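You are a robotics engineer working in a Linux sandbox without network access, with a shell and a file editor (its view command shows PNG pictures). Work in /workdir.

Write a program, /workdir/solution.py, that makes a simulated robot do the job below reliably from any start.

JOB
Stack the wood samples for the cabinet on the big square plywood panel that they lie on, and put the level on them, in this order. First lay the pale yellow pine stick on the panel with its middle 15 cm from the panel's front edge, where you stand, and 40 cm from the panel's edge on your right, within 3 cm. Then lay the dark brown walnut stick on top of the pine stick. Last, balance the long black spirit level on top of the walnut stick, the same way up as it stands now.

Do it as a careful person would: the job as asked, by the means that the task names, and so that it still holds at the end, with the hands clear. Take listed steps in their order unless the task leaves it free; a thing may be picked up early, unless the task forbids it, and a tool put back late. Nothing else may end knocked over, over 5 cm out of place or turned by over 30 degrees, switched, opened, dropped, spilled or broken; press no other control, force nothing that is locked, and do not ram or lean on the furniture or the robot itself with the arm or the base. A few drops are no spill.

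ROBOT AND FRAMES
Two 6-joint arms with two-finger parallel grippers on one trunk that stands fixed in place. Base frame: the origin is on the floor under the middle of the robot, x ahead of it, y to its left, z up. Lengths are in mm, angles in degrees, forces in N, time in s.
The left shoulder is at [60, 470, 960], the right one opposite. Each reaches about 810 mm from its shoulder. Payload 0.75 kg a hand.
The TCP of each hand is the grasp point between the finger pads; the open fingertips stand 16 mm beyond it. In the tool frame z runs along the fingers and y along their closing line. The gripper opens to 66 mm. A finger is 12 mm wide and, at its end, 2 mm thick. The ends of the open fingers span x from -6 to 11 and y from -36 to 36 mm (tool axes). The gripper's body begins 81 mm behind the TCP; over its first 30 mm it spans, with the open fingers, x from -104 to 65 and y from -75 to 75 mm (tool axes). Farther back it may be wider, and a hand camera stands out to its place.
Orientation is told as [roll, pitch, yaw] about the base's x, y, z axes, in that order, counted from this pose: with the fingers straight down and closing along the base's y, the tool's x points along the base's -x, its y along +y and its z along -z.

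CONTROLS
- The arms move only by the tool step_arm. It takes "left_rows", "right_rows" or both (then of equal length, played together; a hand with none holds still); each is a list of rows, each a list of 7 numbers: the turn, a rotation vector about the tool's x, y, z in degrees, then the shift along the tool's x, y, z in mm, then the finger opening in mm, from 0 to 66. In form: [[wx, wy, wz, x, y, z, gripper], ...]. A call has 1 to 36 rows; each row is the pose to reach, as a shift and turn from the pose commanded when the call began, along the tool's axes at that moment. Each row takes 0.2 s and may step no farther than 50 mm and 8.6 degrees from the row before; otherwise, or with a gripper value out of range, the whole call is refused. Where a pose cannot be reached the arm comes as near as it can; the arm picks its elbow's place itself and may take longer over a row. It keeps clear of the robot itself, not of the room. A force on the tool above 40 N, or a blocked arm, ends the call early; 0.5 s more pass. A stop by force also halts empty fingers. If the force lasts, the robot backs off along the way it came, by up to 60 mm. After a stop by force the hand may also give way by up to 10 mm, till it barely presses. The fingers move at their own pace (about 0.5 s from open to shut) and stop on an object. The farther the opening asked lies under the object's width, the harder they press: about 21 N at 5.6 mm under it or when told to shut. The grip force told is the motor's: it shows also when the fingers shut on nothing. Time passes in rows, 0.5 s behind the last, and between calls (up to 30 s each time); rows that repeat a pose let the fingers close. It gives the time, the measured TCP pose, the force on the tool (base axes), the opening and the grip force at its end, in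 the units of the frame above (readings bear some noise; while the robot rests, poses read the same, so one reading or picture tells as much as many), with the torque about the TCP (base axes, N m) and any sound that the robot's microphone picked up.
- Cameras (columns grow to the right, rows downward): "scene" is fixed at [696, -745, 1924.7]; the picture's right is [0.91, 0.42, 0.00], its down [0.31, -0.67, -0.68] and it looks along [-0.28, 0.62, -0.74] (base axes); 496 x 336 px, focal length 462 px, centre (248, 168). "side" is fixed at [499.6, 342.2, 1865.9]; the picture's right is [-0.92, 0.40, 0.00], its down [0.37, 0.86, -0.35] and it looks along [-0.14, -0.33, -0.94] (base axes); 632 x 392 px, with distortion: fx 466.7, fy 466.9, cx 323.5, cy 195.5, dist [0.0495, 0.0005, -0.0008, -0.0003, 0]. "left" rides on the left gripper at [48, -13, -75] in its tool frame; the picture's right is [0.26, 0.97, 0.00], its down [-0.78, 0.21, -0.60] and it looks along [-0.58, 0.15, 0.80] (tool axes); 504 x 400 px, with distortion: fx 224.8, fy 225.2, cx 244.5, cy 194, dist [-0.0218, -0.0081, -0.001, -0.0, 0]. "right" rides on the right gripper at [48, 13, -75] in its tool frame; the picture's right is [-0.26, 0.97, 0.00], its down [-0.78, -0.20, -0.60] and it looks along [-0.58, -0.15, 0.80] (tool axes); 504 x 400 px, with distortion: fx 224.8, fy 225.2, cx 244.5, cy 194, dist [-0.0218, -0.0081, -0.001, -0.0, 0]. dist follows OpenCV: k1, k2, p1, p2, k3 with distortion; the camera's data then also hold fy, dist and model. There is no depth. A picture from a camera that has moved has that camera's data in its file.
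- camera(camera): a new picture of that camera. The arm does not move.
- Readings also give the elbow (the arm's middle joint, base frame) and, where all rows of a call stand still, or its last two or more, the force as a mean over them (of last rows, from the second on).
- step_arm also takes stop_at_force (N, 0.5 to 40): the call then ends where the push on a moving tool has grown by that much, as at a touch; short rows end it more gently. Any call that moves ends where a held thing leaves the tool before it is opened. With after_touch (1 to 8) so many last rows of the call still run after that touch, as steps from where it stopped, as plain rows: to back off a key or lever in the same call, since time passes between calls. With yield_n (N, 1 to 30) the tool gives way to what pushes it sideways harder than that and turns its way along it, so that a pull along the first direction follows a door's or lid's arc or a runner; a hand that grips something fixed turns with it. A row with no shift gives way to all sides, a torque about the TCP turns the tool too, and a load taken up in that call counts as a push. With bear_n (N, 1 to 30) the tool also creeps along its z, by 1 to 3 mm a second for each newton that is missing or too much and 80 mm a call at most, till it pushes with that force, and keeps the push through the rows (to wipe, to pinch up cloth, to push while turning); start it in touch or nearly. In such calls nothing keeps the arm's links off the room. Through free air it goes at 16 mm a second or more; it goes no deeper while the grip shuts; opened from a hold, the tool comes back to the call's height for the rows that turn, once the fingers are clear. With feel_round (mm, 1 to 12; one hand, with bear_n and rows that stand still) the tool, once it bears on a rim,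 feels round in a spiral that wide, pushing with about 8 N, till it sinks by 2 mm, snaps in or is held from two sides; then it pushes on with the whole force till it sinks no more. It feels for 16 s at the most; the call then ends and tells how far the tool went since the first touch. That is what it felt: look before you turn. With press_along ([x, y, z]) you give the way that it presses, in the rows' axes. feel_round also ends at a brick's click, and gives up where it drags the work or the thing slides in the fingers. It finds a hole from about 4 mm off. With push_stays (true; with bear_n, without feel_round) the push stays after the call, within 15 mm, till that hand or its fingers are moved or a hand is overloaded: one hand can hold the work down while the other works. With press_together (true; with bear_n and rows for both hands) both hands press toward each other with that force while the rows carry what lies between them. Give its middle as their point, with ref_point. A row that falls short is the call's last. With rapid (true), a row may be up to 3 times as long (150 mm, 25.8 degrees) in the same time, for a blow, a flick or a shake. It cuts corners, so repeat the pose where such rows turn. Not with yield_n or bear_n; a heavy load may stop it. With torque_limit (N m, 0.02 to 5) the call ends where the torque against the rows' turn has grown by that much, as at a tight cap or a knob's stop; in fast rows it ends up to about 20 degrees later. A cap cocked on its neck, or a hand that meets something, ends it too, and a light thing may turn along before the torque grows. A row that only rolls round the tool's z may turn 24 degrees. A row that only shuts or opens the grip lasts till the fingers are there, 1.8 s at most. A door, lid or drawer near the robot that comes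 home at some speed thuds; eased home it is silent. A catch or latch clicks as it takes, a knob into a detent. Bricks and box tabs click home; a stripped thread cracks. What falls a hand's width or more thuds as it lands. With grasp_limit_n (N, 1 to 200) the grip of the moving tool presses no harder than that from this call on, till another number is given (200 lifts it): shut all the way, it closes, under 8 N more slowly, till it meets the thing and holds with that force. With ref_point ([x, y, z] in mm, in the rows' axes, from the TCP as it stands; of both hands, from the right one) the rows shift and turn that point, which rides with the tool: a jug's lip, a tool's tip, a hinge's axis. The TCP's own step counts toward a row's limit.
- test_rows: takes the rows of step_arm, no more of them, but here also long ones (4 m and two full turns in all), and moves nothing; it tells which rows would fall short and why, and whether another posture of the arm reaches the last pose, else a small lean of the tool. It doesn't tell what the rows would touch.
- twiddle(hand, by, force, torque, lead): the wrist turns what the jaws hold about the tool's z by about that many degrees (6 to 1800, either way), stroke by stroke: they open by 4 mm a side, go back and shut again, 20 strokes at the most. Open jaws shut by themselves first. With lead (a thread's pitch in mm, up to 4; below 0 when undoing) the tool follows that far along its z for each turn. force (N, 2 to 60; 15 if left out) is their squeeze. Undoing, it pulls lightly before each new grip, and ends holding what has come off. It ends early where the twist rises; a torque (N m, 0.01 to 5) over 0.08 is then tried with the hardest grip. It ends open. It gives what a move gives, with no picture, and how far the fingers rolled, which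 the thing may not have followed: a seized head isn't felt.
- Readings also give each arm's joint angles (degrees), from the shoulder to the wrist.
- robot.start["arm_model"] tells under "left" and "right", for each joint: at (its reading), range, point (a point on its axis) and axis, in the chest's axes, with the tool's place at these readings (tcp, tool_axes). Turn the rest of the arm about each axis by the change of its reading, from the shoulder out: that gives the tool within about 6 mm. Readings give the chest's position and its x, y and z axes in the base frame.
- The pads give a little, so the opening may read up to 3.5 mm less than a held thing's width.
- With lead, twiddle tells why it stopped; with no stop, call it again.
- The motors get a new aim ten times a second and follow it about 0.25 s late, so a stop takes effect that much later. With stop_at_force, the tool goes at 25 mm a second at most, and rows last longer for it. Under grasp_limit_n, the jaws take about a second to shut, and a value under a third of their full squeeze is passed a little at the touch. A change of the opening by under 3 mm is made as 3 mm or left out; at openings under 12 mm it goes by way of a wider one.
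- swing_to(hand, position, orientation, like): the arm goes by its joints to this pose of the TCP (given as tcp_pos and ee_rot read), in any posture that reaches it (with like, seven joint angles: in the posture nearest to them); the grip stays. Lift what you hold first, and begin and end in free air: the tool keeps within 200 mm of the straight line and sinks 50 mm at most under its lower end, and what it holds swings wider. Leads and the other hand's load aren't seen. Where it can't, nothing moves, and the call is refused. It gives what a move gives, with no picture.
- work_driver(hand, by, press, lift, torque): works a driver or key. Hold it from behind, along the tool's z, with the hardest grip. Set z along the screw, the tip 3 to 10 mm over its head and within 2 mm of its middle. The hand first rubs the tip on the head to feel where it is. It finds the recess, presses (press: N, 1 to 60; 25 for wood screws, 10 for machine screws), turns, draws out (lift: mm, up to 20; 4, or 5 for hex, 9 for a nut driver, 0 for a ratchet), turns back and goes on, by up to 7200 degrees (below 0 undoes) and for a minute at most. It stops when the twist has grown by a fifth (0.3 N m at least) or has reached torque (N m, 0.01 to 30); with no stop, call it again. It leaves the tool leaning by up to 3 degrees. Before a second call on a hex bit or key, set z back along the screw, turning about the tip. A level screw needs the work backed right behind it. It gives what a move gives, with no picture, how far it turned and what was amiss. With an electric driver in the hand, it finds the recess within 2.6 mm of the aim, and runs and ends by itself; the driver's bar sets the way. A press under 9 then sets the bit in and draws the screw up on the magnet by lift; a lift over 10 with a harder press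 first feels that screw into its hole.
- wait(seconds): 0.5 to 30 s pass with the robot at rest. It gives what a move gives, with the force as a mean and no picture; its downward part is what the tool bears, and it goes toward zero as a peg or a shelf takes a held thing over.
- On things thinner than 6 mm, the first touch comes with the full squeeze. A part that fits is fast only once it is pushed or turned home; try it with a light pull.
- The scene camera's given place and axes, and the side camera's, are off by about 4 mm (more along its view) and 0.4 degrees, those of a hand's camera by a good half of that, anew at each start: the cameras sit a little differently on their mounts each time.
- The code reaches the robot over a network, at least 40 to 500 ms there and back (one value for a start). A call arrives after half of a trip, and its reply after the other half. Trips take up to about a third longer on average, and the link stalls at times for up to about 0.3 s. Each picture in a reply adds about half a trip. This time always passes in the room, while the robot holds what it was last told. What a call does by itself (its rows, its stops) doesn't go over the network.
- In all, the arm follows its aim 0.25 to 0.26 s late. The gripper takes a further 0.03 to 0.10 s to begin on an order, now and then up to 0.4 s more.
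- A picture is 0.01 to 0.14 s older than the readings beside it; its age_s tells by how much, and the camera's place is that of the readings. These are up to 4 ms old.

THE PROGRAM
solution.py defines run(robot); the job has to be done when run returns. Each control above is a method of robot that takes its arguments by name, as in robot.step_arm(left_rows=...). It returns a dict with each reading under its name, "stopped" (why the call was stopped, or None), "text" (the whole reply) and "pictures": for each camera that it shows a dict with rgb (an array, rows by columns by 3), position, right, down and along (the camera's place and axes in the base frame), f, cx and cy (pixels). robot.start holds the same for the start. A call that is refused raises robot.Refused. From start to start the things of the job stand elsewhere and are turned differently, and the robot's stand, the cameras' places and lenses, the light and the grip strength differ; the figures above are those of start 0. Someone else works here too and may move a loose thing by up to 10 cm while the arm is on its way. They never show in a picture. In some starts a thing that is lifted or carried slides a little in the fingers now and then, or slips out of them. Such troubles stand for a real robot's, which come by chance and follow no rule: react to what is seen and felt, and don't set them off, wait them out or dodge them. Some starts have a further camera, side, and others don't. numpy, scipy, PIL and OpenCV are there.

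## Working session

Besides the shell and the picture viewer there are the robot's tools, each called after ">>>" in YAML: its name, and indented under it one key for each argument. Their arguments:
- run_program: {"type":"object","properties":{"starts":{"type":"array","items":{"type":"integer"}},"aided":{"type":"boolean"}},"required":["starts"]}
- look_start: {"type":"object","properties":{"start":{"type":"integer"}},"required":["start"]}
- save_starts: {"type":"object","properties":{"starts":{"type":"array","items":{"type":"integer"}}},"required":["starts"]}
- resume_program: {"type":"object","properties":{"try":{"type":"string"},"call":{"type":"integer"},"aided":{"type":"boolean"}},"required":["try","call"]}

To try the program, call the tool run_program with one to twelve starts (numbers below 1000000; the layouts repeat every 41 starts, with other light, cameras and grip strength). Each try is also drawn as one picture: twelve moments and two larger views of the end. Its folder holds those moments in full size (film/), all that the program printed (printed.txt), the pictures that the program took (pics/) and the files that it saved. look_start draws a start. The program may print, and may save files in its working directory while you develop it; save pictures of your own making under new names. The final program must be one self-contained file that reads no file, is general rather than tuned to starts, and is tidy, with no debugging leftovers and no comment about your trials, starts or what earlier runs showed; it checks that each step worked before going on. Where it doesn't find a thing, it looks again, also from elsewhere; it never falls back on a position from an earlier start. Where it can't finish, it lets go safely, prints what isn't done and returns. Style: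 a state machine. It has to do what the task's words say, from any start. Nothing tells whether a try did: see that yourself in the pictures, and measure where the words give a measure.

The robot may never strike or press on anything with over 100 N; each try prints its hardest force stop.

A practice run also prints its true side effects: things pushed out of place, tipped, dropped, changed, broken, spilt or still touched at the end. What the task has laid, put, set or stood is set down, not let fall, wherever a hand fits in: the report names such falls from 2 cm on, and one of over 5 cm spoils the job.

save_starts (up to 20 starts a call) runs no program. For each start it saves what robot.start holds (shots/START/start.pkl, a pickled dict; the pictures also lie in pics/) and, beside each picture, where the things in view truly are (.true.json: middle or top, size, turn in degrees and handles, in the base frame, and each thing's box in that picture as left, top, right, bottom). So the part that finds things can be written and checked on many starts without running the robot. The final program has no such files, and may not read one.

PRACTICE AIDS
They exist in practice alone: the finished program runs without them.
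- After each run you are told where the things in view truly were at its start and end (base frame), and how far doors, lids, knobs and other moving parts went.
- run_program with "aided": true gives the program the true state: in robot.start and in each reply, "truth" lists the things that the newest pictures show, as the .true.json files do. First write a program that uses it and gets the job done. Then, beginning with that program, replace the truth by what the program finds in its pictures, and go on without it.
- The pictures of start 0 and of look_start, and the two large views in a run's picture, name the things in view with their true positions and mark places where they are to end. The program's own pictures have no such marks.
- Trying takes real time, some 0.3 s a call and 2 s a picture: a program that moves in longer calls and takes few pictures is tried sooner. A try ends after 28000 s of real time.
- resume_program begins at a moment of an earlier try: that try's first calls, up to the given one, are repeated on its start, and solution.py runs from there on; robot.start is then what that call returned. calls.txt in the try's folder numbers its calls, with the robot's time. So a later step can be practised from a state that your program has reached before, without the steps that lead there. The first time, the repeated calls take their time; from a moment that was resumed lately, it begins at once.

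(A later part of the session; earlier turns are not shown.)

```bash
cd /workdir && ls && wc -l src/*.py && cat src/a_base.py src/b_vision.py
```

```text
_mod.py
colstat.py
data.py
dev.py
dump.py
dump2.py
exp1.py
exp2.py
lib0.py
mont.py
pics
plot.py
reach.py
rec.py
runs
shots
solution.py
src
start0
t1.py
t2.py
t3.py
t4.py
t5.py
t6.py
t7.py
t8.py
v
  136 src/a_base.py
  405 src/b_vision.py
  194 src/c_arm.py
  179 src/d_world.py
  312 src/e_plan.py
 1226 total
"""Stack the pine stick, the walnut stick and the spirit level on the plywood panel.

Lengths are in mm and angles in degrees.  Poses are 4x4 matrices in the base frame.  A thing's
own x runs along its length and its z points up.
"""
import functools
import heapq
import itertools
from dataclasses import dataclass
from enum import Enum, auto

import cv2
import numpy as np
from scipy.spatial.transform import Rotation

ORDER = ("pine", "walnut", "level")
SIZES = {"pine": (170.0, 39.0, 46.0), "walnut": (204.0, 32.0, 31.0), "level": (472.0, 24.0, 46.0)}
VIAL_SIZE = (44.0, 9.0, 2.0)
PANEL_SIDE = 1525.0
PANEL_TOP = 932.0
GOAL_ON_PANEL = (150.0, 400.0)  # from the front edge, from the right edge
HANDS = ("left", "right")
FULL_OPENING = 66.0

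UP = np.array([0.0, 0.0, 1.0])
FINGERS_DOWN = np.diag([-1.0, 1.0, -1.0])
END_FOR_END = np.diag([-1.0, -1.0, 1.0, 1.0])


# ---------------------------------------------------------------- geometry

def turn(vector):
    return Rotation.from_rotvec(vector, degrees=True).as_matrix()


def turn_of(matrix):
    return Rotation.from_matrix(matrix).as_rotvec(degrees=True)


def make_pose(position, axes=None):
    pose = np.eye(4)
    pose[:3, 3] = position
    if axes is not None:
        pose[:3, :3] = axes
    return pose


def flat_pose(x, y, z, yaw):
    """An upright pose, or many if arrays are given."""
    x, y, z, yaw = np.broadcast_arrays(x, y, z, np.radians(yaw))
    poses = np.zeros(x.shape + (4, 4))
    poses[..., 0, 0] = poses[..., 1, 1] = np.cos(yaw)
    poses[..., 1, 0], poses[..., 0, 1] = np.sin(yaw), -np.sin(yaw)
    poses[..., 2, 2] = poses[..., 3, 3] = 1.0
    poses[..., :3, 3] = np.stack([x, y, z], -1)
    return poses


def inverse(pose):
    return make_pose(-pose[:3, :3].T @ pose[:3, 3], pose[:3, :3].T)


def carry(pose, points):
    """Points given in the axes of a pose, or of each of many poses, in the base frame."""
    if pose.ndim == 2:
        return points @ pose[:3, :3].T + pose[:3, 3]
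    return points @ pose[..., :3, :3].swapaxes(-1, -2) + pose[..., None, :3, 3]


def nudged(pose, change):
    """The pose shifted by change[:3] and turned about its own origin by change[3:]."""
    return make_pose(pose[:3, 3] + change[:3], turn(change[3:]) @ pose[:3, :3])


def raised(pose, height):
    return make_pose(pose[:3, 3] + height * UP, pose[:3, :3])


def at_height(pose, z):
    return raised(pose, z - pose[2, 3])


def change_between(start, end):
    return np.r_[end[:3, 3] - start[:3, 3], turn_of(end[:3, :3] @ start[:3, :3].T)]


def yaw_of(pose):
    return np.degrees(np.arctan2(pose[..., 1, 0], pose[..., 0, 0]))


def wrap(angle, period=360.0):
    return (angle + period / 2) % period - period / 2


def ramp(value, zero, one):
    return np.clip((value - zero) / (one - zero), 0.0, 1.0)


def box_corners(low, high):
    return np.array(list(itertools.product(*zip(low, high))), float)


@dataclass(eq=False)
class Thing:
    name: str
    size: np.ndarray
    pose: np.ndarray

    @property
    def middle(self):
        return self.pose[:3, 3]

    @property
    def top(self):
        return self.corners()[:, 2].max()

    def corners(self):
        return carry(self.pose, box_corners(-self.size / 2, self.size / 2))

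    def at(self, pose):
        return Thing(self.name, self.size, pose)

    def underside(self, margin=0.0):
        """Points all over the underside, widened by a margin, in the thing's own axes."""
        length, width = self.size[:2] / 2 + margin
        along = np.linspace(-length, length, int(length / 12) + 1)
        across = (-width, 0.0, width) if margin else (-width, width)
        return np.array(list(itertools.product(along, across, (-self.size[2] / 2,))))

    def offset_on(self, other):
        """The middle's place in the other thing's axes, counted from the middle of its top."""
        return carry(inverse(other.pose), self.middle) - UP * (other.size[2] + self.size[2]) / 2

    def lies_on(self, other):
        along, across, height = self.offset_on(other)
        return abs(along) < other.size[0] / 2 and abs(across) < other.size[1] / 2 + 3 and abs(height) < 8


# ---------------------------------------------------------------- pictures

def finger_corners(side, opening):
    """Corners of a hull round one finger, in tool axes."""
    rings = ((17, -3, 8, 0, 3), (-55, -36, 22, 7, 32), (-80, -42, 26, 7, 34))
    return np.vstack([box_corners((x0, side * (opening / 2 + y0), z), (x1, side * (opening / 2 + y1), z))
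                      for z, x0, x1, y0, y1 in rings])


def sample(image, pixels):
    """Bilinear values of an image at pixels of any shape (..., 2)."""
    flat = np.ascontiguousarray(pixels, np.float32).reshape(-1, 2)
    padded = np.zeros((-(-max(len(flat), 1) // 1024) * 1024, 2), np.float32)
    padded[:len(flat)] = flat
    values = cv2.remap(image, padded.reshape(-1, 1024, 2), None, cv2.INTER_LINEAR,
                       borderMode=cv2.BORDER_REPLICATE)
    return values.reshape((-1,) + image.shape[2:])[:len(flat)].reshape(pixels.shape[:-1] + image.shape[2:])


def camera_pose(picture):
    axes = np.array([picture["right"], picture["down"], picture["along"]]).T
    return make_pose(picture["position"], Rotation.from_matrix(axes).as_matrix())


class View:
    """A picture, its colour classes, and the pose of the mount that its camera rides on.

    The mount of a hand camera is the tool; a fixed camera is its own mount.
    """

    def __init__(self, name, picture, on_mount):
        self.name = name
        self.rgb = picture["rgb"].astype(np.float32)
        self.focal = np.array([picture["f"], picture.get("fy", picture["f"])])
        self.centre = np.array([picture["cx"], picture["cy"]]) - 0.5
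        self.dist = np.asarray(picture.get("dist", np.zeros(5)), float)
        self.on_mount = on_mount
        self.told = camera_pose(picture) @ inverse(on_mount)
        self.mount = self.told
        self.clear = np.ones(self.rgb.shape[:2], np.float32)
        self.classes = {}

    @property
    def camera(self):
        return self.mount @ self.on_mount

    def project(self, points, camera=None):
        """Pixels of points; those that the lens cannot take in get a pixel far outside."""
        local = carry(np.linalg.inv(self.camera if camera is None else camera), points)
        depth = np.maximum(local[..., 2], 1e-3)
        x, y = local[..., 0] / depth, local[..., 1] / depth
        valid = (local[..., 2] > 5) & (x * x + y * y < 3.2)
        x, y = x * valid, y * valid
        k1, k2, p1, p2, k3 = self.dist
        r2 = x * x + y * y
        scale = 1 + r2 * (k1 + r2 * (k2 + r2 * k3))
        bent = np.stack([x * scale + 2 * p1 * x * y + p2 * (r2 + 2 * x * x),
                         y * scale + p1 * (r2 + 2 * y * y) + 2 * p2 * x * y], -1)
        return np.where(valid[..., None], bent * self.focal + self.centre, -1e4)

    def shows(self, pixels, border=3):
        height, width = self.clear.shape
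        inside = ((pixels >= border) & (pixels < (width - border, height - border))).all(-1)
        return inside & (sample(self.clear, pixels) > 0.5)

    def hide(self, corners, margin):
        """Mark the picture of a convex part of the robot as hidden."""
        mix = np.linspace(0, 1, 9)[:, None, None, None]
        pixels = self.project(mix * corners[:, None] + (1 - mix) * corners[None]).reshape(-1, 2)
        pixels = pixels[pixels[:, 0] > -1e3]
        if len(pixels) > 2:
            hull = cv2.convexHull(np.round(pixels).astype(np.int32))
            cv2.fillConvexPoly(self.clear, hull, 0)
            cv2.polylines(self.clear, [hull], True, 0, 2 * margin + 1)

    def fill_patches(self):
        """Take light spots within a small patch of something else for part of it, not for bare panel."""
        other = ((self.classes["panel"] < 0.4) & (self.clear > 0)).astype(np.uint8)
        for contour in cv2.findContours(other, cv2.RETR_LIST, cv2.CHAIN_APPROX_SIMPLE)[0]:
            if max(cv2.boundingRect(contour)[2:]) < 70:
                cv2.fillConvexPoly(self.classes["panel"], cv2.convexHull(contour), 0)

    def classify(self):
        """Sort the pixels by their colour relative to the bare panel's, which cancels the light."""
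        smooth = cv2.GaussianBlur(self.rgb, (0, 0), 0.8) + 2
        ground = np.stack(np.meshgrid(np.arange(260, 700, 8), np.arange(-700, 700, 8), PANEL_TOP), -1)
        pixels = self.project(ground.reshape(-1, 3))
        colours = sample(smooth, pixels[self.shows(pixels)])
        if len(colours) < 50:
            colours = smooth[::4, ::4].reshape(-1, 3)
        colours = colours[colours[:, 1] > 0.65 * np.percentile(colours[:, 1], 90)]
        blueness = np.log(colours[:, 2] / colours[:, 0])
        self.white = np.median(colours[blueness > np.percentile(blueness, 80) - 0.08], 0)
        red, light, blue = np.moveaxis(np.log(smooth / self.white), -1, 0)
        red, blue = red - light, blue - light
        vial = ramp(-red, 0.03, 0.09) * ramp(-blue, 0.12, 0.3) * ramp(light, -1.0, -0.7)
        grey = ramp(np.abs(red), 0.15, 0.08) * ramp(blue, -0.25, -0.12)
        self.classes = {
            "pine": ramp(-blue, 0.24, 0.33) * ramp(red, 0.0, 0.05) * ramp(red + 0.5 * blue, 0.06, 0.0)
            * ramp(light, -2.2, -1.8),
            "walnut": ramp(red, 0.08, 0.16) * ramp(red + 0.5 * blue, 0.03, 0.1) * ramp(light, -0.35, -0.6),
            "level": np.maximum(grey * ramp(light, -0.4, -0.7), vial),
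            "vial": vial,
            "panel": ramp(light, -0.75, -0.45) * ramp(blue, -0.17, -0.09) * ramp(red, 0.13, 0.07),
        }
        self.classes = {name: value.astype(np.float32) for name, value in self.classes.items()}


# ---------------------------------------------------------------- outlines

def outline_edges(thing, eye):
    """The edges that bound a thing as seen from the eye, as (start, end, a point inside)."""
    if thing.name == "panel":
        corner, back, left = carry(thing.pose, np.array([[0, 0, 0], [330, 0, 0], [0, PANEL_SIDE, 0.0]]))
        inside = carry(thing.pose, np.array([40.0, 40.0, 0.0])) - corner
        return [(corner, back, inside), (corner, left, inside)]
    half = thing.size / 2
    local_eye = carry(inverse(thing.pose), eye)
    edges = []
    for along in range(3):
        a, b = (along + 1) % 3, (along + 2) % 3
        for sign_a, sign_b in itertools.product((-1, 1), repeat=2):
            if (sign_a * local_eye[a] > half[a]) != (sign_b * local_eye[b] > half[b]):
                ends = np.zeros((2, 3))
                ends[:, along] = -half[along], half[along]
                ends[:, a], ends[:, b] = sign_a * half[a], sign_b * half[b]
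                inward = -thing.pose[:3, :3] @ ends.mean(0)
                edges.append((*carry(thing.pose, ends), inward))
    return edges


def blocked(eye, points, thing):
    """Which lines of sight from the eye to the points pass through the thing."""
    into = inverse(thing.pose)
    start = carry(into, eye)
    rays = carry(into, points) - start
    rays[np.abs(rays) < 1e-9] = 1e-9
    hits = (np.array([[[-1.0]], [[1.0]]]) * (thing.size / 2 + 1.0) - start) / rays
    enter, leave = hits.min(0).max(-1), hits.max(0).min(-1)
    return (enter < leave) & (leave > 0) & (enter < 0.995)


def parts(thing):
    """The boxes that a thing shows, each in one colour class."""
    if thing.name != "level":
        return [thing]
    return [thing, Thing("vial", np.array(VIAL_SIZE), thing.pose @ make_pose(UP * (thing.size[2] / 2 - 1)))]


def outline(view, thing, others, spacing=4.0):
    """Visible points on a part's outline: where they are, their pixels, outward normals and worth.

    A normal's length is the unit in which its edge is sought: a pixel, or more close to the lens.
    """
    eye = view.camera[:3, 3]
    found = [np.zeros((0, 8))]
    if thing.name == "vial" and (eye - thing.middle) @ thing.pose[:3, 2] < 0:
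        return np.split(found[0], [3, 5, 7], 1)
    for start, end, inward in outline_edges(thing, eye):
        length = np.linalg.norm(end - start)
        points = np.linspace(start, end, int(length / 1.5))
        pixels = view.project(points)
        tangents = view.project(points + (end - start) / length) - pixels
        speeds = np.linalg.norm(tangents, axis=1)
        usable = view.shows(pixels) & (speeds > 0.02) & (speeds < 50)
        units = np.clip(0.6 * view.focal[0] / np.linalg.norm(points - eye, axis=1), 1.0, 4.0)
        run = np.cumsum(1.5 * np.where(usable, speeds, 0) / units)
        step = spacing * (2.5 if thing.name == "panel" else 1.0)
        keep = usable & (np.diff(np.floor(run / step), prepend=0) > 0) & (run > 2) & (run < run[-1] - 2)
        points, pixels, tangents = points[keep], pixels[keep], tangents[keep] / speeds[keep, None]
        normals = tangents[:, ::-1] * (1, -1) * units[keep, None]
        towards = view.project(points + inward / np.linalg.norm(inward)) - pixels
        normals *= -np.sign((normals * towards).sum(1))[:, None]
        # The level's shadow, which falls toward the robot, is as dark as the level itself.
        shaded = thing.name == "level" and inward[0] > 0.25 * np.linalg.norm(inward[:2])
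        worth = 3.0 if thing.name == "vial" else 0.1 if shaded else 1.0
        found.append(np.c_[points, pixels, normals, np.full(len(points), worth)])
    found = np.vstack(found)
    for other in others:
        if other.name not in ("level" if thing.name == "vial" else thing.name, "panel") and len(found):
            found = found[~blocked(eye, found[:, :3], other)]
    return np.split(found, [3, 5, 7], 1)


def class_step(view, name, pixels, normals):
    """How clearly the thing's colour ends at these pixels (-1 to 1)."""
    depths = np.array([1.5, 3.0])[:, None] * normals[..., None, :]
    inner = sample(view.classes[name], pixels[..., None, :] - depths).mean(-1)
    outer = sample(view.classes[name], pixels[..., None, :] + depths).mean(-1)
    return inner - outer


def find_edges(view, name, pixels, normals, reach):
    """For each outline point, the offset along its normal of the real edge, and its weight."""
    offsets = np.arange(-reach, reach + 0.1, 0.5)
    line = pixels[:, None] + offsets[:, None] * normals[:, None]
    normal = normals[:, None]
    rows = np.arange(len(pixels))
    nearness = np.exp(-0.5 * (offsets / reach) ** 2)
    seen = view.shows(line, 2) & view.shows(line + 2 * normal, 0) & view.shows(line - 2 * normal, 0)
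    step = class_step(view, name, line, normal) * seen
    if reach > 4:
        best = (step * nearness).argmax(1)
        return offsets[best], ramp(step[rows, best], 0.3, 0.7)
    along = normal[..., ::-1] * (1, -1)
    change = sum(sample(view.rgb, line + shift * along + 0.75 * normal)
                 - sample(view.rgb, line + shift * along - 0.75 * normal) for shift in (-1.3, 0, 1.3))
    strength = np.linalg.norm(change / (3 * view.white), axis=-1) * seen
    best = np.clip((strength * nearness * (step > 0.15)).argmax(1), 1, len(offsets) - 2)
    before, peak, after = (strength[rows, best + k] for k in (-1, 0, 1))
    fine = np.clip(0.25 * (after - before) / np.maximum(2 * peak - before - after, 1e-4), -0.5, 0.5)
    return offsets[best] + fine, ramp(step[rows, best], 0.15, 0.5) * ramp(peak, 0.04, 0.12)


def edge_rows(view, points, pixels, normals, pivot):
    """How the points' offsets along their normals change with a shift and a turn about the pivot."""
    slopes = np.stack([((view.project(points + 0.1 * axis) - pixels) * normals).sum(1) * 10
                       for axis in np.eye(3)], 1) / (normals ** 2).sum(1, keepdims=True)
    return np.hstack([slopes, np.radians(np.cross(points - pivot, slopes))])


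def spread(shift, angle, axes=np.eye(3)):
    """Information matrix of a pose that is known to within these deviations along the axes."""
    both = np.kron(np.eye(2), axes)
    return both @ np.diag(1 / np.r_[np.broadcast_to(shift, 3), np.broadcast_to(angle, 3)] ** 2) @ both.T


def fit(views, things, priors, reaches=(12, 9, 6, 3, 3, 2.5), grips=()):
    """Move the things and the camera mounts till the outlines lie on the edges in the pictures.

    priors maps each name to (pose, information).  A grip (hand, thing, pose in the tool,
    information) ties a held thing to the mount of that hand's camera.
    """
    names = [view.name for view in views] + [thing.name for thing in things]
    block = {name: slice(6 * i, 6 * i + 6) for i, name in enumerate(names)}
    for reach in reaches:
        poses = {view.name: view.mount for view in views} | {thing.name: thing.pose for thing in things}
        matrix, vector = np.zeros((6 * len(names),) * 2), np.zeros(6 * len(names))
        for name in names:
            pose, information = priors[name]
            matrix[block[name], block[name]] += information
            vector[block[name]] += information @ change_between(poses[name], pose)
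        for hand, name, in_tool, information in grips:
            rows = np.zeros((6, len(vector)))
            rows[:, block[name]], rows[:, block[hand]] = np.eye(6), -np.eye(6)
            rows[:3, block[hand]][:, 3:] = np.radians(np.cross(np.eye(3), poses[name][:3, 3] - poses[hand][:3, 3]))
            matrix += rows.T @ information @ rows
            vector += rows.T @ information @ change_between(poses[name], poses[hand] @ in_tool)
        measured = []
        for view, thing in itertools.product(views, things):
            for part in parts(thing):
                points, pixels, normals, worth = outline(view, part, things)
                if len(points):
                    offsets, weights = find_edges(view, part.name, pixels, normals, reach)
                    rows = np.zeros((len(points), len(vector)))
                    rows[:, block[thing.name]] = edge_rows(view, points, pixels, normals, thing.middle)
                    rows[:, block[view.name]] = -edge_rows(view, points, pixels, normals, view.mount[:3, 3])
                    measured.append(np.c_[rows, offsets, weights * worth[:, 0]])
        measured = np.vstack(measured + [np.zeros((0, len(vector) + 2))])
        rows, offsets, weights = measured[:, :-2], measured[:, -2], measured[:, -1]
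        noise = max(1.0, reach / 4)
        step = np.zeros(len(vector))
        for tolerance in (reach, reach / 2, reach / 4, reach / 4):
            weighted = rows.T * weights / (1 + ((offsets - rows @ step) / tolerance) ** 2) / noise ** 2
            total = matrix + weighted @ rows
            step = np.linalg.solve(total, vector + weighted @ offsets)
        for view in views:
            view.mount = nudged(view.mount, step[block[view.name]])
        for thing in things:
            thing.pose = nudged(thing.pose, step[block[thing.name]])
    covariance = np.linalg.inv(total)
    return {name: covariance[block[name], block[name]] for name in names}


def agreement(view, thing, others):
    """How many outline points of the thing the view should show, and how many it does show."""
    counts = np.zeros(2)
    for part in parts(thing):
        _, pixels, normals, worth = outline(view, part, others)
        if len(pixels):
            offsets, weights = find_edges(view, part.name, pixels, normals, 3)
            counts += worth.sum(), worth[(weights > 0.3) & (np.abs(offsets) < 1.6)].sum()
    return counts


def vacated(view, thing, others):
    """Along how much of the thing's back the view shows bare panel instead."""
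    along = np.arange(-thing.size[0] / 2 + 6, thing.size[0] / 2 - 5, 2.0)
    points = carry(thing.pose, np.c_[along, np.zeros((len(along), 2))] + UP * thing.size[2] / 4)
    pixels = view.project(points)
    seen = view.shows(pixels)
    for other in others:
        if other.name not in (thing.name, "panel"):
            seen &= ~blocked(view.camera[:3, 3], points, other)
    return 2.0 * np.sum(seen & (sample(view.classes["panel"] - view.classes[thing.name], pixels) > 0.8))


def aim_camera(view, things, information):
    """Move a hand camera's mount, within its doubt, to where the outlines fit the picture best."""
    outlines = [(part.name, *outline(view, part, things, 10.0)) for thing in things for part in parts(thing)]
    root = np.linalg.cholesky(np.linalg.inv(information))
    random = np.random.default_rng(0)
    leaders = np.zeros((1, 6))
    for scatter, blur in ((1.2, 5.0), (0.5, 4.0), (0.25, 2.5), (0.12, 1.5)):
        draws = np.vstack([leaders, random.choice(leaders, 1500) + scatter * random.standard_normal((1500, 6))])
        changes = draws @ root.T
        mounts = np.tile(np.eye(4), (len(draws), 1, 1))
        mounts[:, :3, :3] = turn(changes[:, 3:]) @ view.mount[:3, :3]
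        mounts[:, :3, 3] = view.mount[:3, 3] + changes[:, :3]
        scores = -0.3 * (draws ** 2).sum(1)
        for name, points, _, normals, worth in outlines:
            pixels = view.project(points, mounts @ view.on_mount)
            depth = 1.5 * blur * normals / np.linalg.norm(normals, axis=1, keepdims=True)
            inner, outer = sample(cv2.GaussianBlur(view.classes[name], (0, 0), blur),
                                  np.stack([pixels - depth, pixels + depth]))
            scores += ((inner - outer) * view.shows(pixels)) @ worth[:, 0]
        leaders = draws[np.argsort(-scores)[:12]]
    view.mount = nudged(view.mount, root @ leaders[0])


# ---------------------------------------------------------------- searching the panel

CELL = 4.0
GRID = np.stack(np.meshgrid(np.arange(60, 960, CELL), np.arange(-1000, 900, CELL), indexing="ij"), -1)


def plan_view(views, name, heights, blend=np.mean):
    """Map from above of where the views show a colour at all of the heights; -1 where none can tell."""
    maps = []
    for view in views:
        pixels = [view.project(np.dstack([GRID, np.full(GRID.shape[:2], z)])) for z in heights]
        unseen = ~np.all([view.shows(p, 1) for p in pixels], 0)
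        maps.append(np.ma.array(np.min([sample(view.classes[name], p) for p in pixels], 0), mask=unseen))
    return blend(np.ma.array(maps), 0).filled(-1).astype(np.float32)


def footprints(things, margin):
    """Map from above of how high the things stand over the panel, each widened by a margin."""
    heights = np.zeros(GRID.shape[:2], np.float32)
    for thing in sorted(things, key=lambda thing: thing.top):
        half = thing.size / 2 + (margin, margin, 0)
        cells = (carry(thing.pose, box_corners(-half, half))[:, :2] - GRID[0, 0]) / CELL
        hull = cv2.convexHull(np.round(16 * cells[:, ::-1]).astype(np.int32))
        cv2.fillConvexPoly(heights, hull, float(thing.top - PANEL_TOP), shift=4)
    return heights


def look_up(plan, points):
    """The values of a map from above under points."""
    cells = np.rint((points[..., :2] - GRID[0, 0]) / CELL).astype(int)
    return plan[np.clip(cells[..., 0], 0, plan.shape[0] - 1), np.clip(cells[..., 1], 0, plan.shape[1] - 1)]


def best_match(image, pattern, yaws, bonus=0.0):
    """Where and how turned a pattern(along, across) -> weights fits a plan view best."""
    best = (-np.inf, 0.0, 0.0, 0.0)
    steps = np.arange(-70, 71) * CELL
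    x, y = np.meshgrid(steps, steps, indexing="ij")
    for yaw in yaws:
        cos, sin = np.cos(np.radians(yaw)), np.sin(np.radians(yaw))
        kernel = pattern(x * cos + y * sin, y * cos - x * sin).astype(np.float32)
        scores = cv2.filter2D(image, -1, kernel, borderType=cv2.BORDER_CONSTANT) + bonus
        cell = np.unravel_index(scores.argmax(), scores.shape)
        best = max(best, (float(scores[cell]), *GRID[cell], float(yaw)))
    return best


def search_thing(views, name, size, foot):
    """The best place for a thing of this size that rests at this height, and how well it fits."""
    def pattern(along, across):
        gap = np.maximum(np.abs(along) - size[0] / 2, np.abs(across) - size[1] / 2)
        inside, ring = gap < -2, (gap > 5) & (gap < 18)
        return inside / inside.sum() - ring / ring.sum()

    image = plan_view(views, name, (foot + 4, foot + size[2] - 3))
    image[image < 0] = 0.3
    bonus = 0.0
    if name == "level":
        vial = np.maximum(plan_view(views, "vial", (foot + size[2],)), 0)
        bonus = 0.3 * ramp(cv2.GaussianBlur(vial, (0, 0), 3.0), 0.0, 0.15)
    score, x, y, yaw = best_match(image, pattern, np.arange(0, 180, 2.5 if name == "level" else 5), bonus)
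    return score, Thing(name, np.array(size), flat_pose(x, y, foot + size[2] / 2, yaw))


def search_panel(views):
    """The panel, with its origin at its front right corner and its x running back from the robot."""
    image = plan_view(views, "panel", (PANEL_TOP,))
    image = np.pad(np.where(image < 0, 0, 2 * image - 1), 1)
    best = (-np.inf,)
    for yaw in np.arange(-30, 30.1, 1.0):
        turned = GRID @ flat_pose(0, 0, 0, yaw)[:2, :2].T
        bare = sample(image, ((turned - GRID[0, 0]) / CELL + 1)[..., ::-1])
        rise = np.convolve(bare.sum(1), np.repeat([1, -1], 6), "same")
        row = int(rise[:100].argmax())
        if rise[row] > best[0]:
            best = (rise[row], yaw, row, bare[row + 2:row + 35].mean(0))
    _, yaw, row, strip = best
    sums = np.r_[0, np.cumsum(strip)]
    columns = np.arange(len(strip))
    cover = sums[np.minimum(columns + int(PANEL_SIDE / CELL), len(strip))] - sums[columns]
    column = int((cover + 1e-4 * columns).argmax())
    corner = make_pose((*(GRID[row, column] - CELL / 2), 0))
    return Thing("panel", np.zeros(3), flat_pose(0, 0, PANEL_TOP, yaw) @ corner)
```

```bash
cd /workdir && cat src/c_arm.py src/d_world.py
```

```text
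# ---------------------------------------------------------------- arms

SAFE_SPAN = 585.0  # from the shoulder to the wrist; the arm is straight at about 605


def tool_axes(heading, pitch=0.0):
    """Fingers down, leaning by pitch toward the heading."""
    return Rotation.from_euler("ZY", [heading, -pitch], degrees=True).as_matrix() @ FINGERS_DOWN


def heading_of(tool):
    return np.degrees(np.arctan2(-tool[..., 0, 1], tool[..., 1, 1]))


@functools.lru_cache(maxsize=None)
def gripper_points(opening):
    """Points all over the fingers and just under the gripper's body, in tool axes."""
    points = []
    for side in (-1, 1):
        tip, root, top = finger_corners(side, opening).reshape(3, 8, 3)[:, ::2]
        points += [tip + share * (root - tip) for share in (0, 0.15, 0.3, 0.5, 0.75, 1)] + [top]
    for xs, ys in ((np.linspace(-50, 40, 4), np.linspace(-75, 75, 7)), ((-104, -77, 65), (-40, -13, 13, 40))):
        points.append(list(itertools.product(xs, ys, (-73.0,))))
    return np.vstack(points)


class Arm:
    """One arm: its readings, how far the tool truly lies from them, and what it holds."""

    def __init__(self, hand, start):
        self.hand = hand
        model = start["arm_model"][hand]
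        joints = np.array(model["point"])
        self.shoulder = joints[1] + start["chest position"]
        self.upper = np.linalg.norm(joints[3] - joints[1])
        self.fore = np.linalg.norm(joints[5] - joints[3])
        self.tool_length = np.linalg.norm(model["tcp"] - joints[5])
        self.outward = np.sign(self.shoulder[1])
        self.parked = make_pose((*self.shoulder[:2] + (160, 130 * self.outward), PANEL_TOP + 220), tool_axes(0))
        self.error = np.zeros(6)
        self.doubt = np.linalg.inv(spread(9.0, 2.5))
        self.opening = FULL_OPENING
        self.held = None
        self.in_tool = None
        self.read(start)
        self.checked_at = self.reading
        self.camera_in_tool = inverse(self.reading) @ camera_pose(start["pictures"][hand])

    def read(self, reply):
        angles = Rotation.from_euler("xyz", reply[self.hand + "_ee_rot"], degrees=True)
        self.reading = make_pose(reply[self.hand + "_tcp_pos"], angles.as_matrix() @ FINGERS_DOWN)
        self.width = reply[self.hand + "_width"]
        self.elbow = np.array(reply[self.hand + "_elbow"])
        if self.held:
            self.held.pose = self.tool @ self.in_tool

    @property
    def tool(self):
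        return nudged(self.reading, self.error)

    def reading_for(self, tool):
        """The reading at which the tool truly has this pose, as far as the arm reaches."""
        reading = make_pose(tool[:3, 3] - self.error[:3], turn(-self.error[3:]) @ tool[:3, :3])
        return self.pulled_in(reading, SAFE_SPAN + 7)

    def grips(self, thing):
        return -5 < self.width - thing.size[1] < 5

    def prior(self):
        """What is known of the tool's true pose; the error drifts as the posture changes."""
        moved = change_between(self.checked_at, self.reading)
        change = min(1.0, np.linalg.norm(moved[:3]) / 250 + np.linalg.norm(moved[3:]) / 120)
        return self.tool, np.linalg.inv(self.doubt + np.linalg.inv(spread(1 + 4 * change, 0.2 + 0.9 * change)))

    def wrist(self, tools):
        return tools[..., :3, 3] - self.tool_length * tools[..., :3, 2]

    def twist(self, tools):
        """Heading of the tool, counted from the direction in which the arm points."""
        out = self.wrist(tools) - self.shoulder
        return wrap(heading_of(tools) - np.degrees(np.arctan2(out[..., 1], out[..., 0])))

    def slack(self, tools):
        """By how much poses lie within reach and within the joints' ranges (mm; below 0: beyond)."""
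        out = self.wrist(tools) - self.shoulder
        span, flat = np.linalg.norm(out, axis=-1), np.linalg.norm(out[..., :2], axis=-1)
        cosine = (span ** 2 + self.fore ** 2 - self.upper ** 2) / (2 * span * self.fore)
        slope = np.arctan2(out[..., 2], flat) - np.arccos(np.clip(cosine, -1, 1))
        fingers = tools[..., :3, 2]
        level = (out[..., :2] * fingers[..., :2]).sum(-1) / flat
        bend = np.degrees(np.arccos(np.clip(np.cos(slope) * level + np.sin(slope) * fingers[..., 2], -1, 1)))
        return np.min([SAFE_SPAN - span, flat - 130, 3 * (124 - bend), 3 * (bend - 20),
                       3 * (140 - np.abs(self.twist(tools)))], 0)

    def pulled_in(self, tools, span=SAFE_SPAN):
        """The poses, drawn level toward the shoulder where the wrist would lie beyond this span."""
        out = self.wrist(tools) - self.shoulder
        flat = np.linalg.norm(out[..., :2], axis=-1, keepdims=True)
        allowed = np.sqrt(np.maximum(span ** 2 - out[..., 2:] ** 2, 0))
        tools = tools.copy()
        tools[..., :2, 3] -= out[..., :2] * np.maximum(1 - allowed / flat, 0)
        return tools

    def between(self, start, end, step, angle):
        """Poses from start (left out) to end, turning the way round that the wrist allows."""
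        swing = wrap(heading_of(end) - heading_of(start))
        swing += 360 * np.round((self.twist(end) - self.twist(start) - swing) / 360)
        rest = turn_of((turn(swing * UP) @ start[:3, :3]).T @ end[:3, :3])
        shift = end[:3, 3] - start[:3, 3]
        count = int(np.ceil(max(np.linalg.norm(shift) / step, (abs(swing) + np.linalg.norm(rest)) / angle, 1)))
        shares = np.arange(1, count + 1)[:, None] / count
        poses = np.tile(np.eye(4), (count, 1, 1))
        poses[:, :3, 3] = start[:3, 3] + shares * shift
        poses[:, :3, :3] = turn(shares * swing * UP) @ start[:3, :3] @ turn(shares * rest)
        return poses

    def through(self, start, waypoints, step, angle):
        return np.vstack([self.between(a, b, step, angle) for a, b in zip([start, *waypoints], waypoints)])

    def hulls(self, with_links):
        """Convex pieces that together enclose the arm."""
        pieces = [carry(self.tool, finger_corners(side, self.width)) for side in (-1, 1)]
        if with_links:
            pieces += [carry(self.tool, box_corners(low, high)) for low, high in (
                ((-50, -78, -130), (35, 78, -75)), ((-108, -35, -145), (65, 35, -70)),
                ((-35, -35, -230), (35, 35, -110)))]
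            for a, b in ((self.shoulder, self.elbow), (self.elbow, self.wrist(self.tool))):
                pieces.append(np.vstack([box_corners(end - 38, end + 38) for end in (a, b)]))
        return pieces


class Upset(Exception):
    """A step did not go as planned; the robot has to make itself safe and look again."""


class Body:
    """The robot: moves the arms to true poses and takes pictures."""

    def __init__(self, robot):
        self.robot = robot
        self.arms = {hand: Arm(hand, robot.start) for hand in HANDS}
        self.fixed_cameras = [name for name in robot.start["pictures"] if name not in HANDS]

    def play(self, arm, poses, rests=1):
        """Play true poses in one call.  The rows count from where the tool is, so that each call
        makes up for what the soft joints have left of the last."""
        steps = [inverse(arm.reading) @ arm.reading_for(pose) for pose in [*poses] + [poses[-1]] * rests]
        rows = [[float(value) for value in (*turn_of(step[:3, :3]), *step[:3, 3], arm.opening)] for step in steps]
        try:
            reply = self.robot.step_arm(**{arm.hand + "_rows": rows})
        except self.robot.Refused as refusal:
            raise Upset(f"a move of the {arm.hand} arm was refused: {refusal}") from None
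        for each in self.arms.values():
            each.read(reply)
        trouble = reply["stopped"] or next((key for key in reply if "out of reach" in key), None)
        if trouble:
            raise Upset(f"the {arm.hand} arm stopped: {trouble}")

    def move(self, arm, waypoints, step=25.0, angle=5.0, rows=12):
        poses = arm.through(arm.tool, waypoints, step, angle)
        for chunk in np.array_split(poses, -(-len(poses) // rows)):
            self.play(arm, chunk)

    def miss(self, arm, target):
        """How far the tool is from a pose; a degree counts as 2.5 mm."""
        left = change_between(arm.reading, arm.reading_for(target))
        return max(np.linalg.norm(left[:3]), 2.5 * np.linalg.norm(left[3:]))

    def settle(self, arm, target, tolerance=2.5, tries=3):
        for _ in range(tries):
            if self.miss(arm, target) > tolerance:
                self.move(arm, [target], 10.0, 3.0)

    def rise(self, arm, z, step=15.0):
        """Go straight up till the tool really is at this height."""
        target = at_height(arm.tool, z + 3)
        for _ in range(4):
            if arm.tool[2, 3] < z - 3:
                self.move(arm, [target], step)

    def grip(self, arm, opening):
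        arm.opening = opening
        self.play(arm, [arm.tool], rests=3)

    def view(self, name):
        picture = self.robot.camera(camera=name)["pictures"][name]
        if name not in HANDS:
            return View(name, picture, np.eye(4))
        arm = self.arms[name]
        view = View(name, picture, arm.camera_in_tool)
        arm.reading = view.told
        return view


# ---------------------------------------------------------------- what is where

LOW_OBSTACLE, TALL_OBSTACLE = 45.0, 72.0


def resting(pose, shift, angle):
    """Prior for a thing that lies flat at a known height."""
    return pose, spread((shift, shift, 0.1), (0.05, 0.05, angle))


class World:
    """Keeps track of the things, the panel, and the errors of the cameras and arms."""

    def __init__(self, body):
        self.body = body
        self.things = {}
        self.panel = None
        self.corner_seen = False
        self.mounts = {}
        self.obstacles = np.zeros(GRID.shape[:2], np.float32)
        self.in_sight = np.zeros(GRID.shape[:2], bool)

    @property
    def goal(self):
        return carry(self.panel.pose, np.array([*GOAL_ON_PANEL, 0.0]))

    @property
    def complete(self):
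        return len(self.things) == len(ORDER) and bool(self.mounts)

    def everything(self):
        return [*self.things.values(), self.panel]

    def take(self, names):
        views = [self.body.view(name) for name in names]
        for view in views:
            own = self.body.arms.get(view.name)
            view.mount = own.tool if own else self.mounts.get(view.name, view.told)
            for arm in self.body.arms.values():
                for hull in arm.hulls(with_links=arm is not own):
                    view.hide(hull, 3)
            view.classify()
        return views

    def camera_prior(self, view):
        if view.name in HANDS:
            return self.body.arms[view.name].prior()
        if view.name in self.mounts:
            return self.mounts[view.name], spread(0.05, 0.005)
        return view.told, spread((2, 2, 3), 0.35, view.told[:3, :3])

    def aim(self, view):
        arm = self.body.arms[view.name]
        aim_camera(view, [thing for thing in self.everything() if thing is not arm.held], arm.prior()[1])

    def adopt(self, view, covariances):
        arm = self.body.arms[view.name]
        arm.error = change_between(arm.reading, view.mount)
        arm.doubt, arm.checked_at = covariances[view.name], arm.reading

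    def match(self, views, thing):
        """How many outline points of a thing the views should show, and the share that they do."""
        due, found = np.sum([agreement(view, thing, self.everything()) for view in views], 0)
        return due, found / max(due, 1.0)

    def confirmed(self, views, thing):
        due, share = self.match(views, thing)
        return due > 12 and share > 0.6 and all(vacated(view, thing, self.everything()) < 10 for view in views)

    def refine(self, views):
        priors = {view.name: self.camera_prior(view) for view in views}
        priors |= {name: resting(thing.pose, 10, 4) for name, thing in self.things.items()}
        priors["panel"] = resting(self.panel.pose, *((0.3, 0.05) if self.mounts else (20, 3)))
        return fit(views, self.everything(), priors, (6, 6, 3, 3, 2.5))

    def places_for(self, views, name):
        """Where a thing may be: on the panel or on another thing, and the pine on either face."""
        length, width, height = SIZES[name]
        sizes = [SIZES[name]] + [(length, height, width)] * (name == "pine" and bool(self.mounts))
        for size, support in itertools.product(sizes, [None, *self.things.values()]):
            if support is None or self.mounts:
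                score, thing = search_thing(views, name, size, support.top if support else PANEL_TOP)
                if score > 0.4 and (support is None or thing.lies_on(support)):
                    yield thing

    def find(self, views, name):
        best = (0.0, None)
        for thing in list(self.places_for(views, name)):
            self.things[name] = thing
            self.refine(views)
            best = max(best, (self.match(views, thing)[1], thing), key=lambda entry: entry[0])
            del self.things[name]
        if best[1]:
            self.things[name] = best[1]

    def survey(self, arm=None):
        """Find the panel and the things with the fixed cameras, and with this arm's camera."""
        views = self.take(self.body.fixed_cameras + ([arm.hand] if arm else []))
        if arm and self.panel:
            self.aim(views[-1])
        if not self.corner_seen:
            self.panel = search_panel(views)
        self.refine(views)
        self.things = {name: thing for name, thing in self.things.items() if self.confirmed(views, thing)}
        for name in ORDER:
            if name not in self.things:
                self.find(views, name)
        covariances = self.refine(views)
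        self.things = {name: thing for name, thing in self.things.items() if self.confirmed(views, thing)}
        self.corner_seen = self.corner_seen or self.shows_corner(views)
        if len(self.things) == len(ORDER):
            self.map_obstacles(views)
            if self.corner_seen and len(views) > 1:
                self.mounts |= {view.name: view.mount for view in views if view.name not in HANDS}
        if arm:
            self.adopt(views[-1], covariances)

    def shows_corner(self, views):
        """Whether the views show enough of both the panel's front edge and its right edge."""
        counts = np.zeros(2)
        for view in views:
            points, pixels, normals, _ = outline(view, self.panel, self.everything())
            if len(points):
                offsets, weights = find_edges(view, "panel", pixels, normals, 3)
                on_panel = carry(inverse(self.panel.pose), points[(weights > 0.3) & (np.abs(offsets) < 1.6)])
                counts += np.sum(on_panel[:, :2] > 1, 0)
        return counts[0] >= 4 and counts[1] >= 12

    def map_obstacles(self, views):
        """Map whatever else stands on the panel: places that no view shows bare, at several heights."""
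        for view in views:
            for thing in self.things.values():
                view.hide(thing.corners(), 2)
            view.fill_patches()
        bare = [plan_view(views, "panel", (PANEL_TOP + height,), np.max) for height in (2, 15, 45)]
        free = np.logical_or.accumulate([shown > 0.4 for shown in bare])
        taken = np.logical_or.accumulate([shown >= 0 for shown in bare]) & ~free
        on_panel = carry(inverse(self.panel.pose), np.dstack([GRID, np.zeros(GRID.shape[:2])]))[..., :2]
        within = np.all((on_panel > 20) & (on_panel < PANEL_SIDE - 20), -1)
        taken &= within & (footprints(self.things.values(), 12) == 0)
        low = cv2.morphologyEx(taken[1].astype(np.uint8), cv2.MORPH_OPEN, np.ones((3, 3)))
        _, labels, stats, _ = cv2.connectedComponentsWithStats(low)
        low = (low > 0) & (stats[labels, cv2.CC_STAT_AREA] * CELL ** 2 > 1000)
        self.obstacles = np.where(low, np.where(taken[2], TALL_OBSTACLE, LOW_OBSTACLE), 0).astype(np.float32)
        for label in np.flatnonzero(stats[1:, cv2.CC_STAT_WIDTH] * CELL > 250) + 1:
            # Boards lie across the panel; they may go on where they are out of sight.
            behind = on_panel[..., 0] > np.percentile(on_panel[labels == label, 0], 1)
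            self.obstacles = np.maximum(self.obstacles, np.float32(LOW_OBSTACLE) * behind)
        self.in_sight = (bare[0] >= 0) | (footprints(self.things.values(), 60) > 0)

    def look(self, arm, fixed=True):
        """Find the arm's true pose among the things, and the pose of what it holds.

        Returns the names of the things that are not where they were.
        """
        views = self.take([arm.hand] + (self.body.fixed_cameras if fixed else []))
        priors = {view.name: self.camera_prior(view) for view in views}
        priors |= {name: resting(thing.pose, 2, 0.7) for name, thing in self.things.items()}
        priors["panel"] = resting(self.panel.pose, 0.3, 0.05)
        self.aim(views[0])
        grips = []
        if arm.held:
            arm.held.pose = views[0].mount @ arm.in_tool
            priors[arm.held.name] = (arm.held.pose, spread(100, 50))
            grips = [(arm.hand, arm.held.name, arm.in_tool, spread((3, 2, 3), (0.7, 1.5, 1), arm.held.pose[:3, :3]))]
        covariances = fit(views, self.everything(), priors, grips=grips)
        moved = [name for name, thing in self.things.items() if self.is_gone(views, thing)]
        if not moved:
            self.adopt(views[0], covariances)
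            if arm.held:
                arm.in_tool = inverse(arm.tool) @ arm.held.pose
        return moved

    def is_gone(self, views, thing):
        fixed = [view for view in views if view.name not in HANDS]
        due, share = self.match(views, thing)
        return (due > 40 and share < 0.35) or any(vacated(view, thing, self.everything()) > 14 for view in fixed)
```

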